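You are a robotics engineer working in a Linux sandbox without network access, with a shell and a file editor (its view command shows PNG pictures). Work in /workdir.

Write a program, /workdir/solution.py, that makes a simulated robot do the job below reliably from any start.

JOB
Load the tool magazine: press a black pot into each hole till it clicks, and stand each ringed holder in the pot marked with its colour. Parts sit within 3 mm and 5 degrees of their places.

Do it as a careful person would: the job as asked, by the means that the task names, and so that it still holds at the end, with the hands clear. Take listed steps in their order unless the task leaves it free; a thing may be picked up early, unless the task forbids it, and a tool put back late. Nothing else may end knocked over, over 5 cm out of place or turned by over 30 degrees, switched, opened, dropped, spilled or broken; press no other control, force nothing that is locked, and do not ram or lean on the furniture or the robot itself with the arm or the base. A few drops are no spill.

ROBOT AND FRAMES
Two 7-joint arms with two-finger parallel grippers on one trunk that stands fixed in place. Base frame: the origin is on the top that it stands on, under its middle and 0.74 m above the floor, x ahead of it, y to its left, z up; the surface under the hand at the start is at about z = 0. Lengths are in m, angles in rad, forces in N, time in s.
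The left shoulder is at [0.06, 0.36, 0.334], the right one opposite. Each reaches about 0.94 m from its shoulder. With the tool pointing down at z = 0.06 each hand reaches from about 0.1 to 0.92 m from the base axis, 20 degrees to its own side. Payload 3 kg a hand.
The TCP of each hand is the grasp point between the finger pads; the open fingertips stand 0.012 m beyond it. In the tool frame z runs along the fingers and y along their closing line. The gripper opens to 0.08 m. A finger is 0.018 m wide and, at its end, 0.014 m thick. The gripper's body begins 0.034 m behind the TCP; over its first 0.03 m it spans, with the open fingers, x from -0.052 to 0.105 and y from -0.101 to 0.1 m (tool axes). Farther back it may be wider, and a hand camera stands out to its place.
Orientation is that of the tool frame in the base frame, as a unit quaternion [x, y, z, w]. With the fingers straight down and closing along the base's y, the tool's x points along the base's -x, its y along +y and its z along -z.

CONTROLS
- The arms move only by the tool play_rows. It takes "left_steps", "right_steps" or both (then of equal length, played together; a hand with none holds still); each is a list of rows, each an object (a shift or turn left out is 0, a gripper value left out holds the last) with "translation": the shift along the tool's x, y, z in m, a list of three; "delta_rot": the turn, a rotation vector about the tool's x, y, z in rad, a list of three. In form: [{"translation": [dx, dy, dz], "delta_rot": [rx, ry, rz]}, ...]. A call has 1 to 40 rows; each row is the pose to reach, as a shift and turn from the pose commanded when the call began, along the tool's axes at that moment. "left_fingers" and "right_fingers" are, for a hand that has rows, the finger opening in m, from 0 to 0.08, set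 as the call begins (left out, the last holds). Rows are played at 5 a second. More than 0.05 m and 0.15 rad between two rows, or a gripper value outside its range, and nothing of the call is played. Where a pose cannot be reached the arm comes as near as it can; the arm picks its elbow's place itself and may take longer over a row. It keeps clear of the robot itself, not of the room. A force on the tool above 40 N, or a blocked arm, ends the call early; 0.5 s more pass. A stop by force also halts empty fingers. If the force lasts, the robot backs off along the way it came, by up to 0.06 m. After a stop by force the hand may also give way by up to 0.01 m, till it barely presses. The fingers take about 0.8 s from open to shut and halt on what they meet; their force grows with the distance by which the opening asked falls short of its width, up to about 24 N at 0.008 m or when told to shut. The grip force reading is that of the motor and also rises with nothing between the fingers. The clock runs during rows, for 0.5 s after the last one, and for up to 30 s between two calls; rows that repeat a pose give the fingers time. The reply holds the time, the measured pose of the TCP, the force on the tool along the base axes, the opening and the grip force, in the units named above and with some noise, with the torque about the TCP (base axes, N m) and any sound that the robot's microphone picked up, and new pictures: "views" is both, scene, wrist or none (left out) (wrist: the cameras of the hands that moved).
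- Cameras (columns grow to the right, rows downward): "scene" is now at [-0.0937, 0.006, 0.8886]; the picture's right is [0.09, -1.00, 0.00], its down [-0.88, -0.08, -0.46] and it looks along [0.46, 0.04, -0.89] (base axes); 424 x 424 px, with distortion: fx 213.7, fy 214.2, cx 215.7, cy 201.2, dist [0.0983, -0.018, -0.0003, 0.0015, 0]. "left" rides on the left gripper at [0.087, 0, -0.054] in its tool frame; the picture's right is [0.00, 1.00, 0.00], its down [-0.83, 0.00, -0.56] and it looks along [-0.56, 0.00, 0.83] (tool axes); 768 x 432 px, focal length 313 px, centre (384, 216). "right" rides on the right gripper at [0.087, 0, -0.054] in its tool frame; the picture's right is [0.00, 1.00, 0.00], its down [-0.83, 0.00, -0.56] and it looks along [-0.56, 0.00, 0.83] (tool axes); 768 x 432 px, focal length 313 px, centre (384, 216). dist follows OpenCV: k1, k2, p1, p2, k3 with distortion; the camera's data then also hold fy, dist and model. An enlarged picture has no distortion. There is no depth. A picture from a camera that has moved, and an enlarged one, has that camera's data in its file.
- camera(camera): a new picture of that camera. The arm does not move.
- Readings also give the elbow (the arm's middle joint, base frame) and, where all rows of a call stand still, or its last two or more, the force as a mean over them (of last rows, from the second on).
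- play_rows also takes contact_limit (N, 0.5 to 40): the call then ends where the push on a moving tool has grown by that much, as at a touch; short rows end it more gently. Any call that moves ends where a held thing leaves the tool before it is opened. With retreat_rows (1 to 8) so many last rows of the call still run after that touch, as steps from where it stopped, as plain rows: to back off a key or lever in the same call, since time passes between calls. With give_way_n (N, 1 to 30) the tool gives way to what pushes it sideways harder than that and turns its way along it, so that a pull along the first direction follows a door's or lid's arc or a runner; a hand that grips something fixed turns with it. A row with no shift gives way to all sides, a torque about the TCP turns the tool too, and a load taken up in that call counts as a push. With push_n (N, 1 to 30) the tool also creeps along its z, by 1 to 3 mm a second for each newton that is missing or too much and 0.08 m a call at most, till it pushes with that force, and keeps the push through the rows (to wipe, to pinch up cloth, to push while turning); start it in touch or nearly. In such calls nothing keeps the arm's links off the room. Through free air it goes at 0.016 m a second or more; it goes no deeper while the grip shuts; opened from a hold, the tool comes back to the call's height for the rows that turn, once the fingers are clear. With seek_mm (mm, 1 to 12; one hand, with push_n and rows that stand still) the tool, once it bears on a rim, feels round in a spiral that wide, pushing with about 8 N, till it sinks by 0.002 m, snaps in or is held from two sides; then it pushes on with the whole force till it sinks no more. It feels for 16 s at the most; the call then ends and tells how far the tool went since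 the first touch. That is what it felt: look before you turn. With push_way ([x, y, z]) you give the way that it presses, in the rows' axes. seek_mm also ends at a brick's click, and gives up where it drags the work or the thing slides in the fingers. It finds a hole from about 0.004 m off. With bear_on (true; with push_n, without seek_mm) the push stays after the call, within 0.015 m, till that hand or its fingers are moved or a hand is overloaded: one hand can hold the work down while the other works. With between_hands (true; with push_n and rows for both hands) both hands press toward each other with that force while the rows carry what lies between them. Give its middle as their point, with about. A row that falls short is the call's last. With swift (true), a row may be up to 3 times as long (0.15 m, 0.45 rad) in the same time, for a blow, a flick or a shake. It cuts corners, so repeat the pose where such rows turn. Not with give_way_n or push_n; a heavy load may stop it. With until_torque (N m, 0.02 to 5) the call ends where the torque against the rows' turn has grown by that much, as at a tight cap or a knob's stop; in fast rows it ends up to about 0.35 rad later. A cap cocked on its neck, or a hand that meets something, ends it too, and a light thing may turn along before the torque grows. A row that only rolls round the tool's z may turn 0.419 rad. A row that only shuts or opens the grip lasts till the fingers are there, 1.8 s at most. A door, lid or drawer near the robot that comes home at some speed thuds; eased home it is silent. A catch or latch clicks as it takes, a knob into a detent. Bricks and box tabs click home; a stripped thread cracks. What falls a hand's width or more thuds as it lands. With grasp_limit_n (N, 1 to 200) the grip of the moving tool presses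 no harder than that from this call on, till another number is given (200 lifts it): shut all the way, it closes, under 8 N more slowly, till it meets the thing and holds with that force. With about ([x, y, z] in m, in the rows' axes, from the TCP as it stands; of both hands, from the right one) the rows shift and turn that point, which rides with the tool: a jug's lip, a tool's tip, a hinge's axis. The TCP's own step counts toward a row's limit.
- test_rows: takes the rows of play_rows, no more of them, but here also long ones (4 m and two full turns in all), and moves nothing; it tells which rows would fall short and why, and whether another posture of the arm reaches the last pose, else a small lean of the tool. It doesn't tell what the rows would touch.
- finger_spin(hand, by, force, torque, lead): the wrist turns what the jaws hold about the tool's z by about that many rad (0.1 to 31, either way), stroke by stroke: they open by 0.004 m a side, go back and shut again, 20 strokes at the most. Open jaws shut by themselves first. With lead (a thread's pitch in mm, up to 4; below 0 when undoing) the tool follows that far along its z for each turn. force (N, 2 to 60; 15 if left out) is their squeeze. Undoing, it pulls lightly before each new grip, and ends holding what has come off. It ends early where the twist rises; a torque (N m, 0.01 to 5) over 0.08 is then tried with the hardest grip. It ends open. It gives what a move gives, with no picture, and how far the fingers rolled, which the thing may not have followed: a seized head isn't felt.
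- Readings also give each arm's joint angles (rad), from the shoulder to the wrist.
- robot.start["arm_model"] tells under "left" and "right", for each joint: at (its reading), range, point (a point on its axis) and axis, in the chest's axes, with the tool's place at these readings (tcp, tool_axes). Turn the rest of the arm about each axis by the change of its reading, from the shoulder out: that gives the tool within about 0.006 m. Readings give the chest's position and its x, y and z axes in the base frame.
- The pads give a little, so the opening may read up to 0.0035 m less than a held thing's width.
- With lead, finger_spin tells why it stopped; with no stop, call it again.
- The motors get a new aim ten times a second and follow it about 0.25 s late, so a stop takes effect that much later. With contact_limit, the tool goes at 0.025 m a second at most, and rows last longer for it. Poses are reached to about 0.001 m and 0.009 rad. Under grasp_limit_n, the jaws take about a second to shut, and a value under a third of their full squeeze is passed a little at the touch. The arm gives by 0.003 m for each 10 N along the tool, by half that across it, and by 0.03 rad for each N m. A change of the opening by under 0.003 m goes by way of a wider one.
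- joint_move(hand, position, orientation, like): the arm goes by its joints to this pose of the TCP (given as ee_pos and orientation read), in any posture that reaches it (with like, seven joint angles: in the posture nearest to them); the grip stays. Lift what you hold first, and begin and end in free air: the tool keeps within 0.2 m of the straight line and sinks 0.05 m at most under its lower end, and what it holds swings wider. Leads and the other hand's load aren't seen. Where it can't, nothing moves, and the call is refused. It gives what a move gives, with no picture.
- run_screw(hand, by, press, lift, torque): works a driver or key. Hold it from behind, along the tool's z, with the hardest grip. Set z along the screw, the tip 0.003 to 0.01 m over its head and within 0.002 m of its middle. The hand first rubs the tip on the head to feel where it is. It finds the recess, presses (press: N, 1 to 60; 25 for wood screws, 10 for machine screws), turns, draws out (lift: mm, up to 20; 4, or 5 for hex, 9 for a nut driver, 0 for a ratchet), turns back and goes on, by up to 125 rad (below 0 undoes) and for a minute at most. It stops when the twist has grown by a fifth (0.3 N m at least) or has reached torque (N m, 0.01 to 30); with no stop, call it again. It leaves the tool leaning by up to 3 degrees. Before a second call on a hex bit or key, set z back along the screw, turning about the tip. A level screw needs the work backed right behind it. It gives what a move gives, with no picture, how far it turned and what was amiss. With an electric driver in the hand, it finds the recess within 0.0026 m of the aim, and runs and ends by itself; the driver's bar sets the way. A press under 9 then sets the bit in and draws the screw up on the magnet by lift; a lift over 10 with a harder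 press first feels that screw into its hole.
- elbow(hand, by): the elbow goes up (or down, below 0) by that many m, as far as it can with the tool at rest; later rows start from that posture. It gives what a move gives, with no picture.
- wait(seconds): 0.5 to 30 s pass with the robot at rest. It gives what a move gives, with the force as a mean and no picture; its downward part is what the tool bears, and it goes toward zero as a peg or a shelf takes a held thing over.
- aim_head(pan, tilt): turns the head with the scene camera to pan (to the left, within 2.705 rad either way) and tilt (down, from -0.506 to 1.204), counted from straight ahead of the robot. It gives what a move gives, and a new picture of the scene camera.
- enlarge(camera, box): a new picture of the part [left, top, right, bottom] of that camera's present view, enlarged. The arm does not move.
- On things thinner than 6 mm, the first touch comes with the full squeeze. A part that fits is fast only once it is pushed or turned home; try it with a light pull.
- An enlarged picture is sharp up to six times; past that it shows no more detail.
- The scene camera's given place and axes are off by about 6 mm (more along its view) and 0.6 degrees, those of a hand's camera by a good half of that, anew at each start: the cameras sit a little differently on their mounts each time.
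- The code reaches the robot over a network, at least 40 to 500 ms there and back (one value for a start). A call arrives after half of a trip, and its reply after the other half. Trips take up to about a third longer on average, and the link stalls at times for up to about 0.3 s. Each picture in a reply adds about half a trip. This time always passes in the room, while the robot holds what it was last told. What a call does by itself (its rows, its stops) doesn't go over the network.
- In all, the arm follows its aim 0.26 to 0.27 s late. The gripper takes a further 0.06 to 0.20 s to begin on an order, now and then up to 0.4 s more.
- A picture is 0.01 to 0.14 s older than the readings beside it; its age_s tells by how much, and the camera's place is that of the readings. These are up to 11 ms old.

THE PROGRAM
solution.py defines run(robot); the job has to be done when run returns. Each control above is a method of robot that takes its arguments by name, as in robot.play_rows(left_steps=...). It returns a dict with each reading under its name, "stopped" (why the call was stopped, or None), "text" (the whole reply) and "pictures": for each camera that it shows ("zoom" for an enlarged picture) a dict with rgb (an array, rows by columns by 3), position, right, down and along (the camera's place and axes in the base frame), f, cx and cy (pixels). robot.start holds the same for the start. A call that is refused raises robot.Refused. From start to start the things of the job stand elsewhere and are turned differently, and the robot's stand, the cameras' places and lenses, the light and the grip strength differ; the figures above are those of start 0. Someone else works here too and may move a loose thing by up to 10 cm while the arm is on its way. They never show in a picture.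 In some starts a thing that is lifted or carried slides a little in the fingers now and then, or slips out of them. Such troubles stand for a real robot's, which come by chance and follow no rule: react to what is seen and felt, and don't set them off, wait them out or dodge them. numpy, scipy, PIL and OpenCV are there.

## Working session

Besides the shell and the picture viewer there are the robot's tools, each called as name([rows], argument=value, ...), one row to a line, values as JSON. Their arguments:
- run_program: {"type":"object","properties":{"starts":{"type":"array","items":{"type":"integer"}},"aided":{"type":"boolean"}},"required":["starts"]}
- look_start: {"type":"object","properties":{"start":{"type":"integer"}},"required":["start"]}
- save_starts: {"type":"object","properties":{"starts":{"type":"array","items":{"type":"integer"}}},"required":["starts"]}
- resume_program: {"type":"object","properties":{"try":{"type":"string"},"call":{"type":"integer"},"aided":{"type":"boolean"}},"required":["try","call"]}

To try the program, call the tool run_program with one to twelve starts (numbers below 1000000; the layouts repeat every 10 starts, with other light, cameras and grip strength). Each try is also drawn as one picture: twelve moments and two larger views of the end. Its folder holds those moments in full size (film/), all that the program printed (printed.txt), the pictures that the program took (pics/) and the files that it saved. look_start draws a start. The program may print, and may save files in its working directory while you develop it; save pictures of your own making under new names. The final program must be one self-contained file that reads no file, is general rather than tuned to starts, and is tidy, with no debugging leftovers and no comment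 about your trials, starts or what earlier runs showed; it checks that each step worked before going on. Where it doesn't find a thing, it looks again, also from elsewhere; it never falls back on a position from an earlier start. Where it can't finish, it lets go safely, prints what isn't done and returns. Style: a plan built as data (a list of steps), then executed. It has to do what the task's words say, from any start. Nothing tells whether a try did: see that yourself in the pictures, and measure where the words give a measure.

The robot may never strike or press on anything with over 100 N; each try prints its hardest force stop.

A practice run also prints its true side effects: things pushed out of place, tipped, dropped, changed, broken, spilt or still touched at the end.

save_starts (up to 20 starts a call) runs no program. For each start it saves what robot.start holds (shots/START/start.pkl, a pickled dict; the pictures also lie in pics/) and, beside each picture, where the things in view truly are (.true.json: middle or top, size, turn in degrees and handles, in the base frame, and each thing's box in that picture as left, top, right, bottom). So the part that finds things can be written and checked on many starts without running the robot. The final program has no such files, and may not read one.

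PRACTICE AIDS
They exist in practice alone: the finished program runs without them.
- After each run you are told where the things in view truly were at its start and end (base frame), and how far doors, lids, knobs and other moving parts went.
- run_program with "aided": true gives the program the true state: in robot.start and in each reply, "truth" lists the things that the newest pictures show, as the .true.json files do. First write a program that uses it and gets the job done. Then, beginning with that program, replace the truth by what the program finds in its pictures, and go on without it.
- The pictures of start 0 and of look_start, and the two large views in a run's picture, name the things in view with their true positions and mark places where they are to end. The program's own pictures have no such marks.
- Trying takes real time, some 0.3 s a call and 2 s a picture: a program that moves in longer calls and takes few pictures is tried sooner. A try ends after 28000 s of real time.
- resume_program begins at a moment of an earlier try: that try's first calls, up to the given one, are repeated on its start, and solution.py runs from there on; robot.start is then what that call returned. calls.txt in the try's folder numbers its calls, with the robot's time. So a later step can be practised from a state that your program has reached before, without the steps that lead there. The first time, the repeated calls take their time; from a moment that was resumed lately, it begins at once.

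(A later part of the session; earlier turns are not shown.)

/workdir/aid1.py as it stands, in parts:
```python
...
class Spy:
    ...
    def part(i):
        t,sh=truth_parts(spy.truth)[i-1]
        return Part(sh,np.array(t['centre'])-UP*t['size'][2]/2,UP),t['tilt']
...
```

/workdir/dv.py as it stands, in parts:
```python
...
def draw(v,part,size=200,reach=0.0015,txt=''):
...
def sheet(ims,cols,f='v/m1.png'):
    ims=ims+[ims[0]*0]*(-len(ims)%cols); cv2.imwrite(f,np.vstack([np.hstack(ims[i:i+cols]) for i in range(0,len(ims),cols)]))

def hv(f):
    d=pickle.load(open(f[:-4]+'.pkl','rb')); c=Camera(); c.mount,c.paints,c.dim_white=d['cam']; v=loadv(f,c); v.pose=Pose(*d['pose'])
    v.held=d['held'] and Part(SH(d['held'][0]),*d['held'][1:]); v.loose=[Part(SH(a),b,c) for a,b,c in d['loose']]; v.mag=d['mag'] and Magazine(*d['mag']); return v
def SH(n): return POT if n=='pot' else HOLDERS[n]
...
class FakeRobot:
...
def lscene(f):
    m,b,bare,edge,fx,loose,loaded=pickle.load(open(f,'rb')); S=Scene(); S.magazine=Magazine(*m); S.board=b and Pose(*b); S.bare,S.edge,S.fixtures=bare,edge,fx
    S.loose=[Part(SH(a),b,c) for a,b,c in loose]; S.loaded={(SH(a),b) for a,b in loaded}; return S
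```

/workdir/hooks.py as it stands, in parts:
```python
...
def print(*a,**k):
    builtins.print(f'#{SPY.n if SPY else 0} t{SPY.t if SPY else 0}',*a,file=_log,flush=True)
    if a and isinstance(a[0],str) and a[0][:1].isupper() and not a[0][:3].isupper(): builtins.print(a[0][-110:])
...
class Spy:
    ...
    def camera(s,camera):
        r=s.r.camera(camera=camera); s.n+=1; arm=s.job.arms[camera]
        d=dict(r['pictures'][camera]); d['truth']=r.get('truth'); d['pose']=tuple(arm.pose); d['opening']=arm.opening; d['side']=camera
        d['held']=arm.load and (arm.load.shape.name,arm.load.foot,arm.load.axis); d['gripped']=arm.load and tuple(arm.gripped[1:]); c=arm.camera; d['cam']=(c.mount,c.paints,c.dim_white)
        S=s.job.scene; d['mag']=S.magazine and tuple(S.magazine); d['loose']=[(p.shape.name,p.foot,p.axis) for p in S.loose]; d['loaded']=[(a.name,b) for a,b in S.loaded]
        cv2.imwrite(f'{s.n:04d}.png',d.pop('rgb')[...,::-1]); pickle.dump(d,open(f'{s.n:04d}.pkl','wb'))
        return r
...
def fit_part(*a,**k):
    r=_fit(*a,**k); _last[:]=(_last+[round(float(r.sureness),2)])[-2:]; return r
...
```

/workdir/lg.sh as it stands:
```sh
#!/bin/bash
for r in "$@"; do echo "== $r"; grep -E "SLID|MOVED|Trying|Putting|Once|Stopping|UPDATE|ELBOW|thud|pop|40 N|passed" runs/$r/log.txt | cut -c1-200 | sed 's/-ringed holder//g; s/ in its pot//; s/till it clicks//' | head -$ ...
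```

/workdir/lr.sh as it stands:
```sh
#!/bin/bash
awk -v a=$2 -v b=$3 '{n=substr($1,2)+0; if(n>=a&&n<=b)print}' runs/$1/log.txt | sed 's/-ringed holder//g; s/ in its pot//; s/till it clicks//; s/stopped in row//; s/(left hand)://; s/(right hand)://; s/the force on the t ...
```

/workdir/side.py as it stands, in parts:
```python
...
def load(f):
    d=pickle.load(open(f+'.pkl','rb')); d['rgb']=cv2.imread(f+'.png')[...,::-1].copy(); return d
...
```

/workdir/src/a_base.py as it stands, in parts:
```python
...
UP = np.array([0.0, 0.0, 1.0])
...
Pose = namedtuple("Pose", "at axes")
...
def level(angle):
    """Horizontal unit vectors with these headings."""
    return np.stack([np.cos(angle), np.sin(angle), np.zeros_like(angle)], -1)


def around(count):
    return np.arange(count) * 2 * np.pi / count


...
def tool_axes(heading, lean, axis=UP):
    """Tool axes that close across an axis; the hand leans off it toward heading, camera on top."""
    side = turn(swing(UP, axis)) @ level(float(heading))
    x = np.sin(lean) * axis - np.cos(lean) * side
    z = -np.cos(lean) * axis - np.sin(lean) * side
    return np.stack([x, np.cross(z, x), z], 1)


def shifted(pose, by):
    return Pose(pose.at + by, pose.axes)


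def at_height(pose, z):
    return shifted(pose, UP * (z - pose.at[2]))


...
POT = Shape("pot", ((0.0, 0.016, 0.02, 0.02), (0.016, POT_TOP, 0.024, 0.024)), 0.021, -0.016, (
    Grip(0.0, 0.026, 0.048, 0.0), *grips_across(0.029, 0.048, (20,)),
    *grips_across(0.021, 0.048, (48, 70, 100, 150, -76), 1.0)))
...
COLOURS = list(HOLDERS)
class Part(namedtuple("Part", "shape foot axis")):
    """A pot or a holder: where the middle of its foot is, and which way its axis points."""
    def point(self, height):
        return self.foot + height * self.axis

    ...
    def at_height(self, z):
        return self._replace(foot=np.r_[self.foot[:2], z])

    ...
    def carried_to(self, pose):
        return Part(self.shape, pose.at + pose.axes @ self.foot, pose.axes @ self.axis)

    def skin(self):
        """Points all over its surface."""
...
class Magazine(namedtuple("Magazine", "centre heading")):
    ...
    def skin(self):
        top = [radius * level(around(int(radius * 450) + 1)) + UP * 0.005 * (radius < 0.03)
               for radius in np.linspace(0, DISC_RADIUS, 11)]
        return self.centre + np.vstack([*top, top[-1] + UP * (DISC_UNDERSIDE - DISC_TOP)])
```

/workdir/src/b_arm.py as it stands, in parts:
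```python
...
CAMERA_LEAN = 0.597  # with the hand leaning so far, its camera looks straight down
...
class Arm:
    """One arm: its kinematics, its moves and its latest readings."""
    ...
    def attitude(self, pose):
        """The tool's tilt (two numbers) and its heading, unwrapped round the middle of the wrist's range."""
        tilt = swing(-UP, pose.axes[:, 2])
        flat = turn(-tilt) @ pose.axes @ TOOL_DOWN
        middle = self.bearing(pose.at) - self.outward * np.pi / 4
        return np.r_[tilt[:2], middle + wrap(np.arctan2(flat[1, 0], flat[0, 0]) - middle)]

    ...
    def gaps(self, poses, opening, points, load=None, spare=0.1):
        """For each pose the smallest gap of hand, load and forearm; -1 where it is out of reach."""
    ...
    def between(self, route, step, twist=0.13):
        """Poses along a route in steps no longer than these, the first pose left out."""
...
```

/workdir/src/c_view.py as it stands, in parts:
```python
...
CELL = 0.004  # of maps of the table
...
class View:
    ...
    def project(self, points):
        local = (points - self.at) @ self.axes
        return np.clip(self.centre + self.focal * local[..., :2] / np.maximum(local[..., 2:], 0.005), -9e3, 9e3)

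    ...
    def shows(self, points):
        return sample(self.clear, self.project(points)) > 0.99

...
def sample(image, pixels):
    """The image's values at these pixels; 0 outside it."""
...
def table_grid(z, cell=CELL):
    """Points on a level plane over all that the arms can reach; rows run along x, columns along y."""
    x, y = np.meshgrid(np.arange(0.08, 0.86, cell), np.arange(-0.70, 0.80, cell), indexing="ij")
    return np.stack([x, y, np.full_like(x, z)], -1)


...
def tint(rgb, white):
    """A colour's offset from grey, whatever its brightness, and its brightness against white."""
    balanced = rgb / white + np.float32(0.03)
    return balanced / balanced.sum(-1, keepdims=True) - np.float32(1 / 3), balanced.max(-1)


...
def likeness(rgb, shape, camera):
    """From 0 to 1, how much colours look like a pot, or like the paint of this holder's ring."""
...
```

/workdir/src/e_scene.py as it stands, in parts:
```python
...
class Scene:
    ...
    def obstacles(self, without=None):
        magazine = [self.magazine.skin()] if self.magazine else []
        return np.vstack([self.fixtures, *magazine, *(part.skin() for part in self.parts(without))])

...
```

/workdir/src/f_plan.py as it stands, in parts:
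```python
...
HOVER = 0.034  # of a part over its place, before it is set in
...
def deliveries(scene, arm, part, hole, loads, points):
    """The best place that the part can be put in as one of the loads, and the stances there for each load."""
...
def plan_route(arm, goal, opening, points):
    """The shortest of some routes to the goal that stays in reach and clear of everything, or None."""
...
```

```bash
cd /workdir; ./lr.sh 012_start20 50 92 | grep -v measure; echo ...; ./lr.sh 012_start20 560 670 | grep -v "measure\| changed F"| cut -c1-170; echo; ./lr.sh 012_start29 34 100 | grep -v "changed F" | cut -c1-150
```

```text
#52 t95.3 CHOOSE pot 1 right [ 0.427 -0.171 0.007] tilt 0 lean 0 h 0.026 head 2.44 cost 0.0 0.9s
#62 t107.5 load [-0.7 -0.6 29.3] [ 0.002 0. -1. ] 0.08 op 0.0462 
#62 t107.5 Trying again: press a pot into the teal hole (there is no clear way for the right arm).
#72 t133.1 UPDATE missing [] 4 views 0.4s [('pink', [0.613, 0.327, 0.007], 11), ('blue', [0.562, 0.319, 0.012], 0)]
#72 t133.1 Trying again: press a pot into the teal hole (there is no clear way for the right arm).
#81 t148.9 UPDATE missing [] 4 views 0.4s [('pink', [0.613, 0.327, 0.007], 11), ('blue', [0.562, 0.319, 0.012], 0)]
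#81 t148.9 Trying again: press a pot into the teal hole (there is no clear way for the right arm).
#90 t165.2 UPDATE missing [] 4 views 0.3s [('pink', [0.613, 0.327, 0.007], 11), ('blue', [0.562, 0.319, 0.012], 0)]
#90 t165.2 Trying again: press a pot into the teal hole (there is no clear way for the right arm).
...
#563 t915.0 load [-0.2 0.1 70.4] [ 0.002 -0. -1. ] 0.13 op 0.0147 err [ 0.3 -0.4 -0.4] tilt 10.8/12
#565 t919.9 load [-0. 0.4 68.4] [ 0.002 0. -1. ] 0.26 op 0.0147 err [0.7 0.5 1.8] tilt 0.3/2
#566 t921.0 lined 7 [ 0.453 -0.072 0.034] tcp [ 0.4532 -0.0721 0.1024] off [-0.1 0.4 33.6] q [ 0.68 0.39 0.16 2.1 -0.1 0.66 1.25]
#570 t927.2 CHOOSE white 8 left [0.204 0.351 0.001] tilt 0 lean 70 h 0.037 head 1.4 cost 1.8 1.2s
#573 t934.7 Trying again: stand the white (the left arm fell short by 35 mm).
#583 t950.3 UPDATE missing [] 4 views 0.2s []
#583 t950.3 CHOOSE white 8 left [0.204 0.351 0.002] tilt 0 lean 70 h 0.037 head 0.35 cost 1.6 1.3s
#593 t964.7 load [-34.1 -0.2 16.7] [ 0.94 0.002 -0.341] 0.38 op 0.0396 err [1.1 0.3 2.2] tilt 0.3/0
#595 t971.4 load [-33.4 -0.4 17.1] [ 0.941 0.002 -0.339] 0.47 op 0.0396 err [0.4 0.8 2.6] tilt 0.3/0
#598 t974.1 lined None [0.372 0.18 0. ] tcp [0.3709 0.1846 0.0372] off [ 0.9 -0.6 33.4] q [ 0.37 0.36 -0.3 2.77 1.82 1.32 0.06]
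#600 t976.4 Trying again: stand the white (the white part did not go home).
#600 t976.4 Trying again: stand the white (there is no room to put the part down).
#610 t995.7 UPDATE missing [] 4 views 0.2s []
#613 t1005.2 load [-34.4 -1.2 18.1] [ 0.938 0.015 -0.346] 0.3 op 0.0394 err [ 0.7 0.7 -0.6] tilt 89.6/87
#614 t1006.4 lined None [0.416 0.489 0.02 ] tcp [0.452 0.5019 0.0251] off [-0.1 0.6 34.1] q [ 0.33 0.42 -0.63 2.4 0.38 0.8 -3.41]
#617 t1012.3 MOVED white [0.462, 0.505, 0.02] [0.459, 0.51, 0.02] 90 tcp [0.451 0.502 0.025]
#619 t1014.5 CHOOSE white 8 left [0.413 0.492 0.021] tilt 91 lean 62 h 0.037 head -2.8 cost 1.8 1.2s
#629 t1027.2 load [-31.6 -0.1 20.5] [ 0.888 0.003 -0.46 ] 0.17 op 0.0398 err [1.3 0.7 0.9] tilt 91.8/90
#632 t1035.1 ELBOW [0.3446, 0.2213, 0.4053] [0.3349, 0.38, 0.5126] model [0.323 0.426 0.516] q [0.002, 0.747, -0.267, 1.827, -0.093, 1.648, -0.255] moved [-0.1 0.3 -0.2] 
#633 t1035.1 load [-31.6 0.2 20.9] [ 0.887 -0.004 -0.462] 0.45 op 0.0398 err [0.7 0.1 0.4] tilt 0.5/2
#634 t1038.1 lined None [0.452 0.508 0. ] tcp [0.456 0.508 0.0377] off [-0.6 0.1 34.4] q [ 0. 0.75 -0.27 1.82 -0.09 1.65 -0.26]
#638 t1044.9 CHOOSE white 8 left [0.452 0.508 0.001] tilt 0 lean 0 h 0.064 head 0.52 cost 0.0 0.9s
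#648 t1058.5 load [-1.3 -0.3 66.3] [-0.001 -0. -1. ] 0.27 op 0.0172 err [ 0.8 -0.3 1.3] tilt 0.2/1
#650 t1065.1 load [ 2. -0. 65.4] [-0.052 -0. -0.999] 0.25 op 0.0172 err [-0.2 -0. 1.4] tilt 3.0/1
#654 t1067.9 load [-1.3 -0.2 66.4] [-0.001 -0. -1. ] 0.23 op 0.0172 err [ 1.3 -0.2 1.3] tilt 2.9/3
#656 t1069.0 load [ 1.7 -0.3 65.4] [-0.048 -0. -0.999] 0.33 op 0.0172 err [0.4 0.3 2. ] tilt 2.5/1
#658 t1070.2 load [-1.3 -0.3 66.4] [-0.001 -0. -1. ] 0.26 op 0.0172 err [1. 0.6 1.3] tilt 2.4/3
#660 t1072.1 Trying again: stand the white (the part could not be lined up).
#662 t1073.1 load [-1.3 -0.2 66.6] [-0.001 -0. -1. ] 0.28 op 0.0172 err [0.7 0.1 0.5] tilt 0.2/1
#663 t1074.1 lined 8 [ 0.514 -0.034 0.034] tcp [ 0.5124 -0.0345 0.1006] off [-0.4 -0. 33.7] q [ 0.58 0.43 0.14 2.03 -0.1 0.68 1.31]

#34 t56.3 UPDATE missing [] 8 views 3.6s []
#34 t56.3 CHOOSE pot 0 right [0.714 0.03 0.002] tilt 0 lean 0 h 0.026 head 2.62 cost 0.0 1.1s
#36 t64.1 measure [0.7146 0.0299 0.002 ] [0.89, 0.89] err [-0.4 0.9 2. ] tilt 0.0/0
#38 t65.6 measure [0.7141 0.0302 0.0001] [0.94, 0.91] err [-0.9 1.2 0.1] tilt 0.0/0
#40 t68.5 measure [0.714 0.0302 0.0001] [0.96, 0.84] err [-1. 1.2 0.1] tilt 0.0/0
#44 t72.8 load [-0.2 -0.2 29.4] [-0.001 0. -1. ] 0.2 op 0.0471 err [-1.1 1.2 0.2] tilt 0.0/0
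#46 t75.6 load [-0.2 0. 29.3] [-0.001 -0. -1. ] 0.23 op 0.0471 err [-0.9 0.5 0.4] tilt 0.2/0
#47 t76.5 lined None [ 0.612 -0.036 0. ] tcp [ 0.6122 -0.0361 0.0293] off [ 0. -0.4 33.7] q [ 0.28 0.69 0.26 1.84 -0.27 0.65 -1.57]
#48 t79.8 None 14 change F [-0.9, -0.5, 0.5] tcp [ 0.6119 -0.0354 0.0293]
#51 t83.1 measure [ 0.6122 -0.035 0.0007] [0.88, 0.89] err [-0.8 1. 0.7] tilt 0.0/0
#51 t83.1 CHOOSE pot 0 right [ 0.612 -0.035 0.001] tilt 0 lean 0 h 0.026 head 2.27 cost 0.0 0.7s
#53 t85.2 measure [ 0.6121 -0.0349 0.0009] [0.88, 0.88] err [-0.9 1.1 0.9] tilt 0.0/0
#55 t86.7 measure [ 0.6118 -0.0349 0. ] [0.88, 0.8] err [-1.2 1.1 0. ] tilt 0.0/0
#57 t89.6 measure [ 0.6118 -0.0349 0.0001] [0.86, 0.79] err [-1.2 1.1 0.1] tilt 0.0/0
#61 t93.9 load [ 7.7 0.1 27.5] [-0.306 0. -0.952] 0.13 op 0.0468 err [-0.2 -0.2 1.4] tilt 18.0/17
#63 t96.4 load [ 2.7 -0.4 29.6] [-0.111 -0. -0.994] 0.11 op 0.0468 err [-1.2 1.8 0.4] tilt 11.7/3
#63 t96.4 Trying again: press a pot into the red hole (the pot part has shifted in the fingers).
#65 t99.2 load [ 6.8 0.1 27.7] [-0.275 -0. -0.961] 0.11 op 0.0468 err [-0.9 -0.4 1.8] tilt 9.7/10
#65 t99.2 Trying again: press a pot into the red hole (the pot part has shifted in the fingers).
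#67 t101.1 load [ 0. 0.1 30.7] [ 0.003 -0. -1. ] 0.14 op 0.0468 err [-3. 1.8 -0.3] tilt 16.3/2
#67 t101.1 Trying again: press a pot into the red hole (the pot part has shifted in the fingers).
#67 t101.1 Trying again: press a pot into the red hole (there is no clear way for the right arm).
#77 t129.9 UPDATE missing [] 4 views 0.4s []
#79 t135.2 load [ 7.1 0.7 30.1] [-0.284 0. -0.959] 0.22 op 0.0468 err [ 0.5 0.5 -0.9] tilt 16.7/17
#79 t135.2 Trying again: press a pot into the red hole (the pot part has shifted in the fingers).
#82 t144.3 ELBOW [0.329, -0.368, 0.5205] [0.2178, -0.2371, 0.5907] model [ 0.198 -0.219 0.595] q [0.572, 0.401, 0.218, 2.286, -0.091, 0.754, -2.979] m
#83 t144.3 load [ 5.7 -1.3 31.2] [-0.21 0. -0.978] 0.11 op 0.0468 err [-1.7 0.2 -1.6] tilt 4.4/2
#85 t147.2 load [ 7.8 -0.8 27.8] [-0.314 0. -0.949] 0.12 op 0.0468 err [-0.3 0.7 1.6] tilt 6.2/5
#85 t147.2 Trying again: press a pot into the red hole (the pot part has shifted in the fingers).
#87 t151.2 load [ 7.2 -0.3 28.2] [-0.293 0. -0.956] 0.16 op 0.0465 err [-0.3 -0.1 0.8] tilt 1.3/3
#90 t153.7 lined None [ 0.336 -0.06 0. ] tcp [ 0.3372 -0.0607 0.029 ] off [-0.5 -0.1 33.4] q [ 0.53 0.26 0.24 2.58 0.45 0.48 -2.45]
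#91 t157.0 None 13 change F [0.5, 0.0, -0.5] tcp [ 0.3379 -0.0607 0.0306]
#94 t160.7 measure [ 0.336 -0.0591 0.0003] [0.86, 0.87] err [-1. 0.9 0.3] tilt 0.0/0
#94 t160.7 CHOOSE pot 0 right [ 0.476 -0.12 0.005] tilt 0 lean 0 h 0.026 head 2.62 cost 0.0 0.9s
#96 t163.1 measure [ 0.4772 -0.1207 0.0056] [0.89, 0.91] 
#98 t164.6 measure [ 0.4772 -0.1211 0.0059] [0.85, 0.88] 
#100 t167.5 measure [ 0.4768 -0.121 0.0053] [0.91, 0.85] 
```

```bash
cd /workdir; cat > t8.py <<'E'
from dv import *
for f in sys.argv[1:]:
    S=lscene(f); print(f,S.magazine.centre.round(3),[(p.shape.name[:3],*(p.foot*1000).round().astype(int).tolist(),round(np.degrees(p.tilt))) for p in S.loose])
E
python3 t8.py runs/012_start20/scene0034.pk runs/012_start25/scene0034.pk; ./lr.sh 012_start25 170 540 | grep -v "measure\| change\|load\|lined\|Once"| cut -c1-170 | head -40; cat > t9.py <<'E'
from dv import *
ims=[]
for f in sys.argv[1:]:
    S=lscene(f); g=table_grid(0); im=np.dstack([np.clip(S.bare*3000,0,120)+60*(S.bare>0)]*3).astype(np.uint8); im=cv2.resize(im,None,fx=2,fy=2)
    px=lambda p:(int((p[1]+.7)/CELL*2),int((p[0]-.08)/CELL*2))
    for p in S.fixtures: cv2.circle(im,px(p),1,(255,100,0) if p[2]<.03 else (0,255,255) if p[2]<.041 else (255,0,255),-1)
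    for p in S.magazine.skin(): cv2.circle(im,px(p),0,(0,255,0),-1)
    for q in S.loose:
        for p in q.skin(): cv2.circle(im,px(p),0,(0,0,255),-1)
    ims.append(np.ascontiguousarray(im[::-1,::-1]))
sheet(ims,2)
E
python3 t9.py runs/012_start{20,25,27,28}/scene0034.pk
```

```text
runs/012_start20/scene0034.pk [0.431 0.032 0.044] [('pot', 426, -419, 1, 0), ('pot', 329, -163, 1, 0), ('pot', 330, -254, 1, 0), ('pot', 629, -316, 1, 0), ('pot', 636, -205, 2, 0), ('pot', 496, -171, 6, 0), ('pot', 564, -239, 6, 0), ('pot', 427, -171, 7, 0), ('pot', 496, -239, 6, 0), ('red', 344, 319, 3, 0), ('tea', 358, 490, 0, 0), ('yel', 658, 413, 4, 0), ('pur', 629, 494, 1, 0), ('ora', 355, 219, 2, 0), ('pin', 613, 327, 7, 11), ('whi', 204, 351, 1, 0), ('gre', 633, 249, 4, 0), ('blu', 562, 319, 12, 0)]
runs/012_start25/scene0034.pk [0.488 0.088 0.044] [('pot', 515, -354, 1, 0), ('pot', 680, -127, 2, 0), ('pot', 629, -353, 1, 0), ('pot', 363, -149, 0, 0), ('pot', 352, -250, 0, 0), ('pot', 615, -258, 6, 0), ('pot', 689, 14, 1, 0), ('pot', 706, -286, 0, 0), ('red', 615, 553, 1, 0), ('tea', 614, 301, 7, 0), ('yel', 679, 509, 1, 0), ('pur', 382, 506, 0, 0), ('gre', 693, 259, 1, 0), ('ora', 279, 335, 0, 0), ('blu', 554, 565, 1, 0), ('pin', 370, 284, 0, 0), ('whi', 688, 386, 1, 0), ('pot', 688, -212, 30, 149)]
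#174 t240.5 CHOOSE pot 3 right [ 0.4 -0.222 0.002] tilt 0 lean 0 h 0.026 head 1.05 cost 0.0 1.0s
#194 t265.6 CHOOSE pot 4 right [ 0.615 -0.258 0.006] tilt 0 lean 0 h 0.026 head 1.05 cost 0.0 0.7s
#202 t278.1 MOVED magazine pot [0.613, -0.258, 0.018] [0.616, -0.259, 0.018] 0 tcp [ 0.616 -0.26 0.035]
#211 t292.1 CHOOSE pot 5 right [ 0.515 -0.354 0.001] tilt 0 lean 0 h 0.026 head 1.05 cost 0.0 1.1s
#230 t319.7 CHOOSE pot 6 right [ 0.706 -0.286 0. ] tilt 0 lean 0 h 0.026 head 1.57 cost 0.0 1.1s
#241 t336.5 SLID magazine pot [0. 0. 3.] [0.436, -0.003, 0.072] tilt 0 op 0.0453 tcp [ 0.436 -0.004 0.092]
#248 t344.6 snap 2 it sank and bears again, or i seek F [-0.7, 1.3, 0.6] tcp [ 0.4376 -0.0051 0.0607]
#251 t347.8 CHOOSE pot 7 right [ 0.629 -0.353 0.001] tilt 0 lean 0 h 0.026 head 2.27 cost 0.0 1.0s
#266 t370.6 snap 2 it sank and bears again, or i seek F [1.4, -0.2, 0.1] tcp [ 0.51 -0.0162 0.0583]
#269 t374.0 Putting off: press a pot into the white hole (there is no room for the hand).
#269 t374.0 CHOOSE red 0 left [0.615 0.553 0.001] tilt 0 lean 0 h 0.078 head -0.0 cost 0.0 0.7s
#290 t406.0 Putting off: press a pot into the white hole (there is no room for the hand).
#290 t406.0 CHOOSE teal 1 left [0.614 0.301 0.007] tilt 0 lean 0 h 0.078 head -0.35 cost 0.0 1.1s
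#307 t427.0 Putting off: press a pot into the white hole (there is no room for the hand).
#307 t427.0 CHOOSE yellow 2 left [0.679 0.509 0.001] tilt 0 lean 0 h 0.069 head -0.35 cost 0.0 1.3s
#328 t454.4 Putting off: press a pot into the white hole (there is no room for the hand).
#328 t454.4 CHOOSE purple 3 left [0.382 0.506 0. ] tilt 0 lean 0 h 0.092 head -0.35 cost 0.0 1.6s
#347 t479.0 Putting off: press a pot into the white hole (there is no room for the hand).
#347 t479.0 CHOOSE green 4 left [0.693 0.259 0.001] tilt 0 lean 48 h 0.037 head -1.22 cost 0.0 1.4s
#366 t509.0 Putting off: press a pot into the white hole (there is no room for the hand).
#366 t509.0 CHOOSE orange 5 left [0.279 0.335 0. ] tilt 0 lean 48 h 0.037 head 1.22 cost 0.0 1.2s
#368 t517.5 Trying again: stand the orange (the orange part is no longer where it was).
#377 t532.2 UPDATE missing [] 4 views 0.6s [('pot', [0.688, -0.212, 0.03], 149)]
#377 t532.2 CHOOSE orange 5 left [0.279 0.335 0. ] tilt 0 lean 48 h 0.037 head 1.22 cost 0.0 1.0s
#379 t539.0 Trying again: stand the orange (the orange part is no longer where it was).
#388 t551.6 UPDATE missing [] 4 views 1.0s [('pot', [0.688, -0.212, 0.03], 149)]
#388 t551.6 CHOOSE orange 5 left [0.278 0.335 0. ] tilt 0 lean 48 h 0.037 head 1.22 cost 0.0 1.0s
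#390 t558.5 Trying again: stand the orange (the orange part is no longer where it was).
#399 t572.1 UPDATE missing ['orange'] 4 views 2.2s [('pot', [0.688, -0.212, 0.03], 149)]
#417 t602.6 UPDATE missing ['orange'] 13 views 3.3s [('pot', [0.687, -0.212, 0.031], 149)]
#426 t619.7 UPDATE missing ['orange'] 17 views 15.1s [('pot', [0.687, -0.21, 0.032], 149)]
#444 t662.6 UPDATE missing ['orange'] 26 views 19.4s [('pot', [0.687, -0.21, 0.032], 148)]
#444 t662.6 Putting off: stand the orange (its part was not found).
#444 t662.6 CHOOSE blue 6 left [0.554 0.565 0.001] tilt 0 lean 0 h 0.08 head -0.0 cost 0.0 1.5s
#462 t714.0 Putting off: press a pot into the white hole (there is no room for the hand).
#462 t714.0 Putting off: stand the orange (its part was not found).
#462 t714.0 CHOOSE pink 7 left [0.37 0.284 0. ] tilt 0 lean 48 h 0.037 head 0.87 cost 0.0 1.1s
#464 t719.6 Trying again: stand the pink (the pink part is no longer where it was).
#473 t730.9 UPDATE missing ['orange'] 4 views 0.6s [('pot', [0.687, -0.21, 0.032], 148)]
#491 t759.7 UPDATE missing ['orange'] 13 views 5.8s [('pot', [0.686, -0.211, 0.031], 148)]
```

View /workdir/v/m1.png

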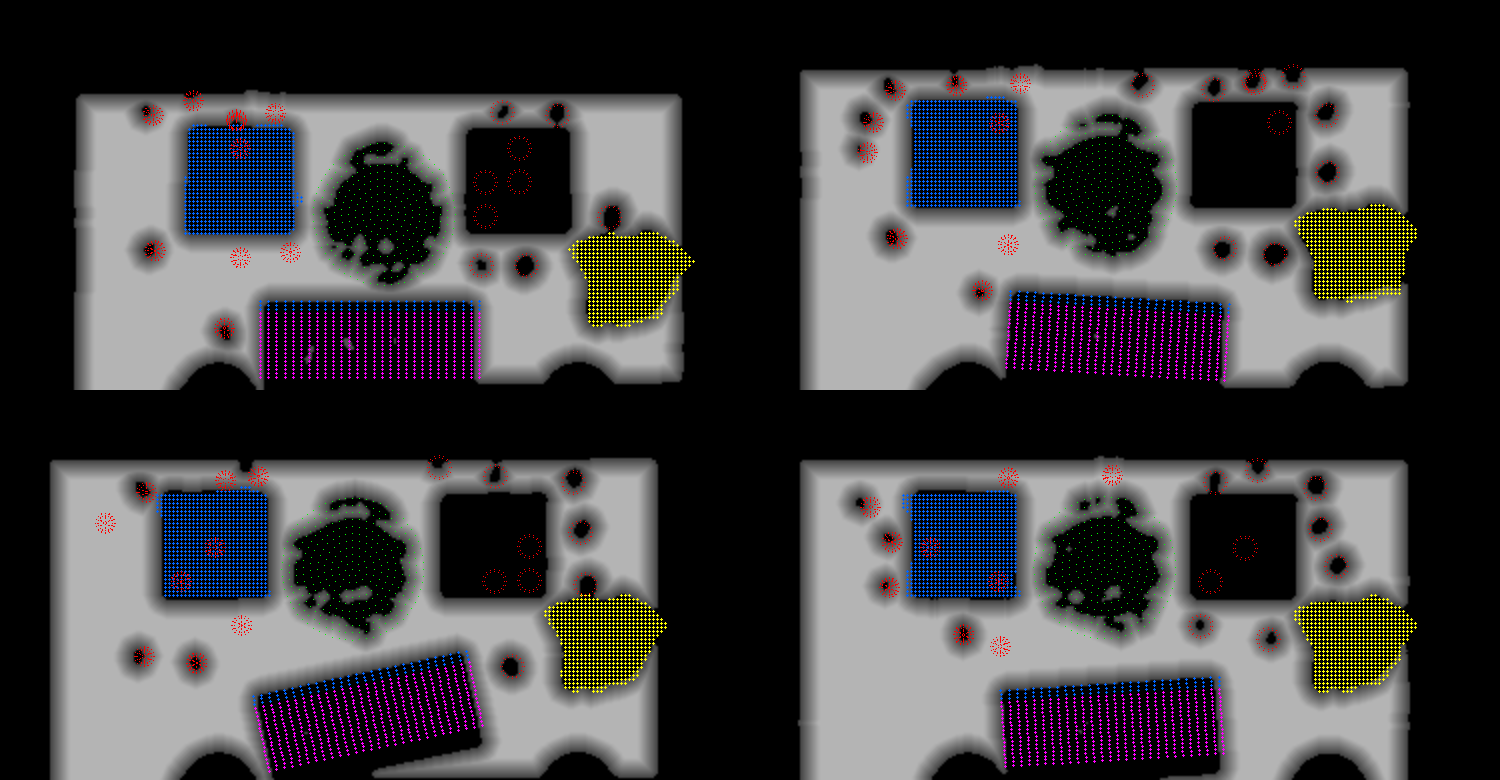

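```bash
cd /workdir; ./lr.sh 012_start25 34 172 | grep -v "measure\| change\|Once"| cut -c1-150 | head -24; ./lr.sh 012_start25 492 540 | grep -v "measure\| change\|Once"| cut -c1-150 | tail -9; cat > t6.py <<'E'
from dv import *
R='runs/012_start25/'; ims=[]
vs=[hv(f) for f in sorted(glob.glob(R+'00[0-3]*.png'))]; vs=[v for v in vs if v.d['side']=='right'][:4]
p=Part(POT,np.array([.695,-.208,.001]),UP)
s=fit_part(vs,p,0.003); print(s.sureness,s.part.foot)
for v in vs:
    if v.shows(p.middle): ims.append(draw(v,s.part,300,txt=f'{fit_part([v],s.part,0.001,0.01).sureness:.2f}'))
for n,nm in((368,'orange'),(464,'pink')):
    v=hv(R+f'{n:04d}.png'); p=[q for q in v.loose if q.shape.name==nm][0]; s=fit_part([v],p,0.004); print(s.sureness,s.seen,v.project(p.middle)); ims.append(draw(v,s.part,300,txt=f'{s.sureness:.2f}'))
print(v.camera.paints.round(),v.camera.dim_white)
a=np.hstack(ims); b=np.hstack([cv2.imread(R+'0368.png'),cv2.imread(R+vs[1].name+'.png')]); w=max(a.shape[1],b.shape[1])
cv2.imwrite('v/m1.png',np.vstack([np.pad(x,((0,0),(0,w-x.shape[1]),(0,0))) for x in(a,b)]))
E
python3 t6.py
```

```text
#34 t55.9 UPDATE missing [] 8 views 4.4s [('pot', [0.688, -0.212, 0.03], 149)]
#34 t55.9 CHOOSE pot 0 right [0.689 0.014 0.001] tilt 0 lean 0 h 0.026 head 2.62 cost 0.0 1.6s
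#44 t73.5 load [ 0.1 0.1 29.4] [ 0.003 0. -1. ] 0.22 op 0.0463 
#46 t76.2 load [ 0.1 0.1 29.6] [ 0.003 0. -1. ] 0.24 op 0.0459 
#48 t78.0 lined None [ 0.612 -0.036 0. ] tcp [ 0.6119 -0.0358 0.0296] off [-0. -0.8 34.2] q [ 0.25 0.69 0.3 1.84 -0.31 0.65 -1.9 ]
#52 t84.6 CHOOSE pot 0 right [ 0.612 -0.036 0. ] tilt 0 lean 0 h 0.026 head 2.62 cost 0.0 0.8s
#62 t95.8 load [ 0.3 -0.1 29.1] [-0.001 -0. -1. ] 0.22 op 0.0459 
#64 t97.5 load [ 0.3 0.5 29.6] [-0.001 -0. -1. ] 0.24 op 0.0459 
#65 t98.5 lined None [ 0.612 -0.036 0. ] tcp [ 0.612 -0.0355 0.0296] off [-0.2 -0.4 34.3] q [ 0.26 0.69 0.28 1.84 -0.3 0.65 -1.9 ]
#69 t105.1 CHOOSE pot 0 right [ 0.613 -0.035 0.001] tilt 0 lean 0 h 0.026 head 2.62 cost 0.0 0.6s
#79 t116.2 load [ 0.4 -0. 31.3] [-0.002 0. -1. ] 0.25 op 0.0458 
#81 t118.6 load [ 0.5 0.3 31.5] [-0.002 -0. -1. ] 0.3 op 0.0458 
#82 t119.6 lined 0 [0.592 0.092 0.028] tcp [0.5928 0.0915 0.0595] off [ 0.2 0.3 33.9] q [ 0.43 0.79 0.32 1.57 -0.31 0.83 -1.74]
#86 t126.0 CHOOSE pot 1 right [ 0.68 -0.127 0.002] tilt 0 lean 0 h 0.026 head 2.62 cost 0.0 1.3s
#96 t137.8 load [ 0.7 -0.3 29.2] [-0.003 0. -1. ] 0.24 op 0.0471 err [ 1.5 -0.8 0.4] tilt 0.2/0
#98 t140.5 load [ 0.7 -0.2 29.3] [-0.003 -0. -1. ] 0.22 op 0.0471 err [ 1.9 -1.2 0.5] tilt 0.1/0
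#99 t141.4 lined None [ 0.616 -0.044 0. ] tcp [ 0.6153 -0.0438 0.0293] off [-0.4 0. 33.4] q [ 0.23 0.69 0.3 1.85 -0.31 0.65 -1.9 ]
#103 t148.4 CHOOSE pot 1 right [ 0.616 -0.043 0.001] tilt 0 lean 0 h 0.026 head 2.62 cost 0.0 0.6s
#113 t159.5 load [-0.3 -0.3 31.4] [ 0.004 -0. -1. ] 0.27 op 0.0471 err [ 1.4 -0.3 -0.3] tilt 0.2/0
#115 t162.2 load [-0.3 0.3 31.1] [ 0.005 -0. -1. ] 0.26 op 0.0471 err [ 1.6 -1.2 -0.3] tilt 0.2/0
#118 t164.8 lined 1 [0.566 0.158 0.028] tcp [0.5668 0.158 0.0591] off [ 0.4 -0.3 34.6] q [ 0.53 0.87 0.34 1.43 -0.34 0.89 -1.65]
#122 t171.6 CHOOSE pot 2 right [ 0.363 -0.149 0. ] tilt 0 lean 0 h 0.026 head 2.62 cost 0.0 0.8s
#132 t184.0 load [ 0.9 -0.1 30.8] [-0.001 -0. -1. ] 0.23 op 0.0466 err [ 1.3 -0.9 -0.1] tilt 0.4/0
#134 t188.1 load [ 0.9 0. 30.7] [-0.001 0. -1. ] 0.31 op 0.0466 err [ 1.9 -1.3 -0.3] tilt 0.1/0
#529 t862.7 load [-29. -0.6 30.3] [ 0.736 0.005 -0.676] 0.43 op 0.0393 err [ 0.5 -0.7 -1.5] tilt 0.6/0
#531 t872.1 load [-28.3 -1.4 28.4] [ 0.744 0.004 -0.668] 0.43 op 0.0393 err [-1.1 -1. 0.4] tilt 0.6/0
#534 t873.9 load [-28.1 -1.3 28.2] [ 0.744 0.005 -0.669] 0.41 op 0.0393 err [-0.3 -1.4 1.4] tilt 0.2/0
#535 t874.9 lined 7 [ 0.509 -0.015 0.034] tcp [ 0.5107 -0.0148 0.0738] off [ 0.2 0.3 33.5] q [ 0.45 1.01 0.33 1.13 -0.12 1.86 0.24]
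#540 t882.6 Putting off: press a pot into the white hole (there is no room for the hand).
#540 t882.6 Putting off: stand the orange (its part was not found).
#540 t882.6 Stopping: there is no clear way for the left arm.
#540 t882.6 Stopping: there is no clear way for the left arm.
#540 t882.6 Not done: press a pot into the white hole ; stand the orange; stand the white in its pot.
0.8860655005962129 [ 0.69767148 -0.20980027 -0.00190243]
0.2464246424642464 44.0 [381.11591453 271.08610527]
0.45384615384615384 48.0 [379.66250249 271.24033376]
[[217.  58.  49.]
 [ 99. 221. 204.]
 [254. 232.  77.]
 [140.  70. 169.]
 [ 62. 165.  63.]
 [241. 124.  26.]
 [ 50.  87. 201.]
 [253. 183. 201.]
 [253. 253. 239.]] [255.      239.2774  220.24571]
```

View /workdir/v/m1.png

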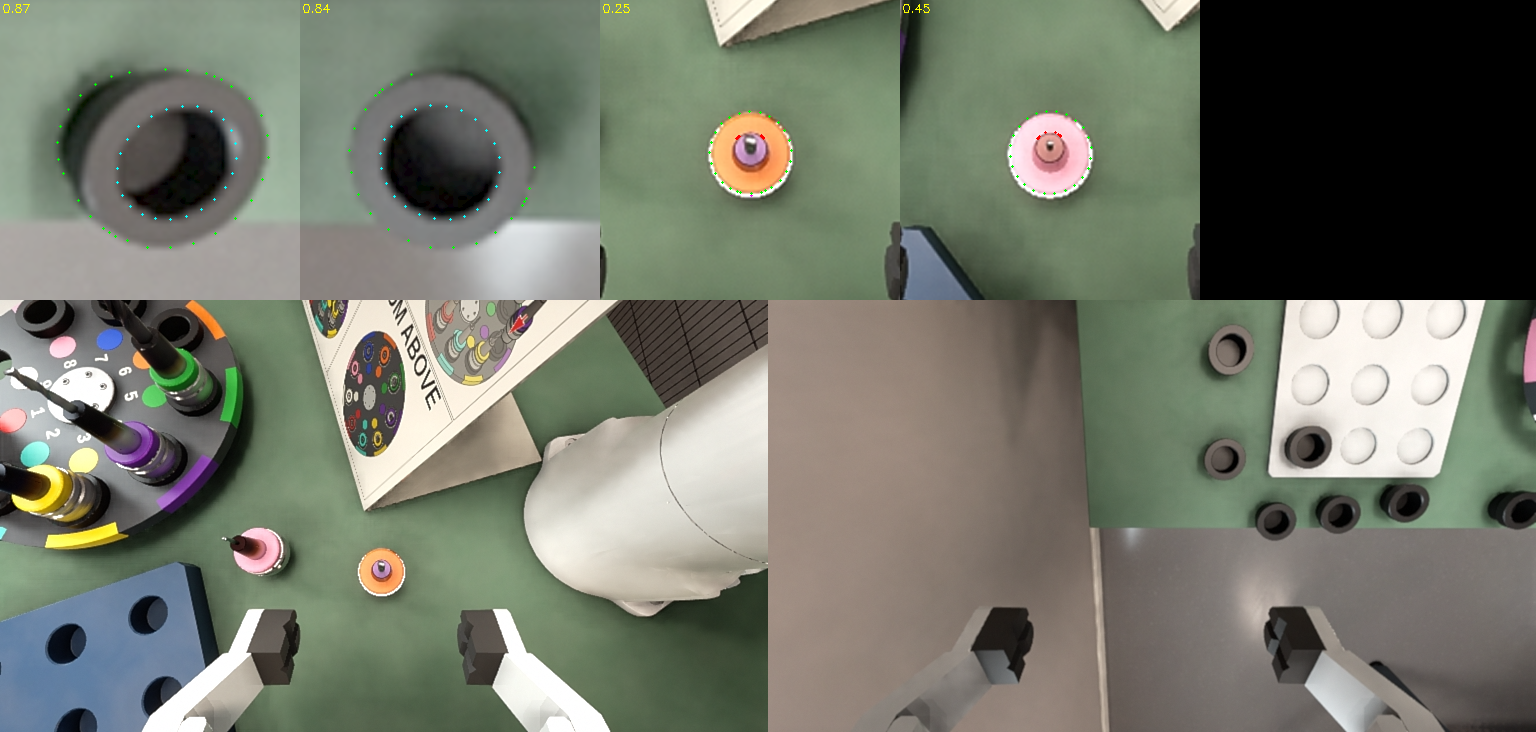

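```bash
cd /workdir; cat > t7.py <<'E'
from dv import *
R='runs/012_start25/'
for n,nm in((368,'orange'),(464,'pink')):
    v=hv(R+f'{n:04d}.png'); p=[q for q in v.loose if q.shape.name==nm][0]
    c=sample(v.rgb,v.project(p.point(.047)+.015*level(around(4)))); print(c,likeness(c,p.shape,v.camera),tint(c,v.camera.paints[-1])[0][0],tint(v.camera.paints[COLOURS.index(nm)],v.camera.paints[-1])[0])
def state(R,n,sc):
    v=hv(R+f'{n:04d}.png'); S=lscene(R+f'scene{sc:04d}.pk'); S.loose=v.loose; S.loaded={(SH(a),b) for a,b in v.d['loaded']}; S.magazine=v.mag
    arm=Arm(FakeRobot(),v.d['side']); arm.aim=v.pose; arm.load=v.held; return v,S,arm
fs=sorted(glob.glob(R+'0*.png')); print(fs[-1]); v,S,arm=state(R,int(fs[-1][-8:-4]),491)
goal=Pose(np.array([.4,.52,.31]),tool_axes(0,CAMERA_LEAN))
P=[arm.aim]+arm.between([arm.aim,at_height(arm.aim,.31),goal],.015,.1); print(arm.aim.at,arm.attitude(arm.aim),arm.gaps(P,.08,S.obstacles(),spare=0).round(3))
v,S,arm=state('runs/012_start20/',62,34)
pl,op=deliveries(S,arm,arm.load.carried_to(arm.aim),1,[(arm.load,.046)],S.obstacles()); print(pl.part.foot,pl.hole,arm.gaps([shifted(op[0][0].pose,HOVER*UP)],.046,S.obstacles(),arm.load))
E
python3 t7.py; grep -B12 -A3 "blocked" runs/012_start28/log.txt | grep -v measure | cut -c1-220 | head -20;  N=12 ./lg.sh 012_start{24,27,28} | grep -v UPDATE
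```

```text
[[254.34863  194.5625   123.46875 ]
 [255.       176.98438  104.984375]
 [255.       180.       110.615234]
 [255.       192.4707   121.4541  ]] [0. 0. 0. 0.] [ 0.10187638  0.00233603 -0.1042124 ] [ 0.26529047 -0.01562068 -0.24966982]
[[255.      226.375   237.375  ]
 [255.      213.5625  224.7539 ]
 [254.99121 217.07129 228.34375]
 [255.      226.34375 236.64648]] [0. 0. 0. 0.] [ 0.01467949 -0.02344632  0.00876677] [ 0.05566344 -0.04934448 -0.00631905]
runs/012_start25/0540.png
[ 0.5334 -0.029   0.1998] [ 0.42456564  0.71569186 -0.52444581] [ 0.03  0.03  0.03  0.03  0.03 -1.   -1.   -1.   -1.    0.03  0.03  0.03  0.03  0.03  0.03  0.03  0.03  0.03  0.03  0.03  0.03  0.03  0.03  0.03  0.03  0.03  0.03  0.03  0.03  0.03  0.03  0.03  0.03
  0.03  0.03  0.03  0.03  0.03  0.03  0.03  0.03  0.03  0.03  0.03  0.03  0.03  0.03]
[0.50961463 0.10219033 0.028     ] 1 [0.018]
#503 t754.0    load [-27.8   1.3  29.3] [ 0.737 -0.005 -0.676] 0.51 op 0.0396 err [-0.5  1.2  0. ] tilt 0.6/0
#505 t761.6    load [-26.6   1.1  28.8] [ 0.742 -0.007 -0.67 ] 0.41 op 0.0396 err [-0.3  0.7  1.1] tilt 0.2/1
#507 t763.6    lined 5 [0.406 0.055 0.034] tcp [0.4095 0.0534 0.073 ] off [ 0.1  0.1 33.3] q [ 0.83  0.58 -0.26  1.9   0.43  1.51  0.16]
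#508 t766.8     None stopped in row 13 (left hand): the force on the tool changed  F [-0.4, 0.2, 0.1] tcp [0.409  0.0541 0.0743]
#511 t770.2 CHOOSE blue 6 left [0.347 0.299 0.002] tilt 0 lean 48 h 0.037 head 1.57 cost 0.0 1.0s
#513 t777.0 Trying again: stand the blue-ringed holder in its pot (the blue part is no longer where it was).
#522 t792.4 UPDATE missing [] 4 views 1.0s []
#522 t792.4 CHOOSE blue 6 left [0.347 0.3   0.001] tilt 0 lean 48 h 0.037 head 1.57 cost 0.0 1.3s
#523 t800.0     None stopped in row 22 (left hand): the arm was blocked (forearm   F [-0.7, -0.3, 0.0] tcp [0.3495 0.3331 0.3103]
#532 t813.5 UPDATE missing [] 4 views 0.2s []
#532 t813.5 CHOOSE blue 6 left [0.347 0.3   0.002] tilt 0 lean 48 h 0.037 head -1.92 cost 2.7 1.1s
== 012_start24
#409 t732.2 Trying again: stand the green (the green part did not go home).
#433 t778.7     pop stopped in row 12 (left hand): the force on the tool changed  F [-0.1, 0.6, -1.5] tcp [0.3907 0.0607 0.078 ]
seeks 3
== 012_start27
#117 t168.6 MOVED magazine pot [0.398, -0.188, 0.013] [0.392, -0.247, 0.013] 0 tcp [ 0.399 -0.188  0.038]
#118 t168.6 Trying again: press a pot into the yellow hole  (the pot part is no longer where it was).
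#312 t435.2 SLID magazine pot [121. -32.  60.] [0.551, -0.231, 0.022] tilt 0 op 0.0 tcp [ 0.563 -0.106  0.102]
#313 t436.4 Trying again: press a pot into the white hole  (the pot part slipped from the fingers).
#395 t548.6 Putting off: stand the teal (there is no room for the hand).
#415 t577.1 Putting off: stand the teal (there is no room for the hand).
#426 t593.1 SLID purple [-1. -0.  3.] [0.454, 0.188, 0.133] tilt 0 op 0.015 tcp [0.454 0.188 0.168]
#434 t601.6 Putting off: stand the teal (there is no room for the hand).
#453 t628.7 Putting off: stand the teal (there is no room for the hand).
seeks 4
== 012_start28
#82 t131.0 Trying again: press a pot into the teal hole  (there is no clear way for the right arm).
#263 t407.0 Trying again: press a pot into the pink hole  (the pot part slipped from the fingers).
#305 t474.0 Trying again: press a pot into the white hole  (the pot part slipped from the fingers).
#445 t675.2 SLID purple [-4. -1.  5.] [0.453, 0.179, 0.126] tilt 1 op 0.0394 tcp [0.452 0.183 0.108]
#454 t687.1     pop stopped in row 4 (left hand): the force on the tool changed   F [0.2, 0.7, -3.4] tcp [0.4522 0.1828 0.09  ]
#461 t696.6 Trying again: stand the purple (the purple part did not go home).
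#513 t777.0 Trying again: stand the blue (the blue part is no longer where it was).
seeks 6
```

```bash
cd /workdir; cat >> dv.py <<'E'
def state(R,n,sc=34):
    R='runs/'+R+'/'; v=hv(R+f'{n:04d}.png'); S=lscene(R+f'scene{sc:04d}.pk'); S.loose=v.loose; S.loaded={(SH(a),b) for a,b in v.d['loaded']}; S.magazine=v.mag
    arm=Arm(FakeRobot(),v.d['side']); arm.aim=v.pose; arm.load=v.held; return v,S,arm
E
cat > t7.py <<'E'
from dv import *
v,S,arm=state('012_start20',62,34)
pl,op=deliveries(S,arm,arm.load.carried_to(arm.aim),1,[(arm.load,.046)],S.obstacles()); h=arm.attitude(arm.aim)[2]
for it in sorted(op[0], key=lambda it: it.cost + 0.4 * abs(it.heading - h))[:1]:
    g=shifted(it.pose,HOVER*UP); print(h,it.heading,it.cost,g.at,arm.aim.at,plan_route(arm,g,.046,S.obstacles()) is None)
    print(arm.gaps(arm.between([arm.aim,at_height(g,arm.aim.at[2]),g],.015),.046,S.obstacles(),arm.load).round(3))
E
python3 t7.py; ./lr.sh 012_start24 360 436 | grep -v measure | cut -c1-150 | awk 'NR<9 || NR>22'; ./lr.sh 012_start28 444 472 | grep -v measure | cut -c1-150
```

```text
2.443708999688029 2.443460952792061 1.178423821535535e-19 [0.51008859 0.10179263 0.09178652] [ 0.43   -0.1686  0.1024] False
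[0.03  0.03  0.029 0.029 0.029 0.029 0.029 0.029 0.029 0.029 0.028 0.025 0.022 0.019 0.019 0.019 0.02  0.025 0.029 0.018]
#365 t657.7 load [-27.1 0.1 28. ] [ 0.747 0.004 -0.665] 0.59 op 0.0392 err [ 0. -1. 0.6] tilt 0.3/0
#367 t664.6 load [-26.5 0.3 28.8] [ 0.751 0.001 -0.661] 0.6 op 0.0392 err [0.4 0.4 1.2] tilt 0.5/0
#369 t667.7 lined 4 [0.396 0.135 0.034] tcp [0.3968 0.1304 0.0729] off [-0.2 -0.4 33.9] q [ 0.37 0.44 0.43 2.18 -0.6 1.4 -0.19]
#370 t670.0 None 7 changed F [0.0, -0.9, -2.5] tcp [0.3965 0.1312 0.0922]
#372 t673.1 None 3 changed F [-0.8, 0.1, -3.0] tcp [0.3987 0.131 0.0929]
#374 t676.2 None 3 changed F [0.5, -0.7, -3.9] tcp [0.3944 0.1316 0.0937]
#376 t679.5 None 4 changed F [-0.6, 1.2, -0.3] tcp [0.3985 0.1276 0.0936]
#378 t682.7 None 3 changed F [1.9, 0.4, -2.7] tcp [0.3963 0.1337 0.0939]
#408 t731.0 None 4 changed F [0.0, -0.2, -3.6] tcp [0.3935 0.127 0.0941]
#409 t732.2 Trying again: stand the green (the green part did not go home).
#411 t733.9 load [-27.4 -0.1 28.5] [ 0.756 0.008 -0.655] 0.49 op 0.0392 err [0.2 0.7 0.4] tilt 0.2/1
#412 t736.1 lined 4 [0.396 0.135 0.034] tcp [0.3969 0.1309 0.0734] off [-0.4 0.5 34. ] q [ 0.39 0.44 0.41 2.19 -0.59 1.4 -0.19]
#413 t739.8 None 14 changed F [1.1, -0.8, -3.0] tcp [0.3966 0.1303 0.0746]
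#418 t746.7 CHOOSE orange 5 left [0.477 0.439 0.008] tilt 0 lean 48 h 0.037 head -1.4 cost 0.3 1.6s
#428 t764.0 load [-29.2 0.2 27.9] [ 0.74 -0.004 -0.673] 0.51 op 0.0395 err [-0.4 -0.1 0.3] tilt 0.4/0
#430 t772.1 load [-28.5 0.5 28.1] [ 0.741 -0.005 -0.672] 0.48 op 0.0395 err [0.2 0.1 0.6] tilt 0.1/1
#432 t775.3 lined 5 [0.39 0.063 0.034] tcp [0.3901 0.0616 0.0741] off [-0.4 0.6 33.9] q [ 0.49 0.54 0.42 2.01 -0.53 1.48 -0.16]
#433 t778.7 pop 12 changed F [-0.1, 0.6, -1.5] tcp [0.3907 0.0607 0.078 ]
#435 t781.9 snap 4 changed F [-0.6, 1.7, -0.8] tcp [0.3907 0.0614 0.0744]
#444 t671.1 load [-27.5 0.7 28.5] [ 0.74 -0.01 -0.672] 0.63 op 0.0394 err [0.2 0.8 0.7] tilt 0.7/0
#445 t675.2 SLID purple [-4. -1. 5.] [0.453, 0.179, 0.126] tilt 1 op 0.0394 tcp [0.452 0.183 0.108]
#446 t675.2 load [-28.3 0.6 29.1] [ 0.741 -0.004 -0.671] 0.62 op 0.0394 err [-1.2 1.4 5.4] tilt 0.5/1
#447 t676.4 lined 3 [0.452 0.181 0.034] tcp [0.452 0.1841 0.0745] off [ 0.5 0. 33.7] q [ 0.59 0.14 -0.3 2.66 1.88 0.71 0.48]
#448 t678.0 None 5 changed F [0.0, 0.2, -3.7] tcp [0.4529 0.1845 0.0984]
#450 t681.3 None 3 changed F [-1.6, -0.4, -2.0] tcp [0.4534 0.1847 0.099 ]
#452 t684.5 None 6 changed F [2.0, -1.4, -2.0] tcp [0.4497 0.1847 0.0911]
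#454 t687.1 pop 4 changed F [0.2, 0.7, -3.4] tcp [0.4522 0.1828 0.09 ]
#456 t690.2 None 6 changed F [-1.3, -0.7, -3.6] tcp [0.4524 0.1852 0.0835]
#457 t691.7 None 4 changed F [-2.3, -1.2, -1.9] tcp [0.4522 0.1851 0.0802]
#459 t694.1 None 4 changed F [-1.3, -1.3, -2.3] tcp [0.4519 0.1853 0.0802]
#460 t695.8 None 5 changed F [-2.2, -2.6, -2.3] tcp [0.4523 0.1851 0.08 ]
#461 t696.6 Trying again: stand the purple (the purple part did not go home).
#463 t698.1 load [-31.6 0.8 31.6] [ 0.752 -0.013 -0.659] 0.47 op 0.0394 err [-0.5 0.7 0.9] tilt 1.1/0
#466 t700.4 load [-30.8 0.8 31.4] [ 0.746 -0.01 -0.665] 0.45 op 0.0394 err [-0.7 0.3 2.1] tilt 0.5/1
#469 t703.4 lined 3 [0.452 0.182 0.034] tcp [0.4516 0.1841 0.0779] off [-0.4 0.9 34.5] q [ 0.57 0.12 -0.28 2.67 1.88 0.7 0.47]
#470 t706.8 snap 14 changed F [-0.1, -0.6, -2.4] tcp [0.4513 0.1842 0.0802]
```

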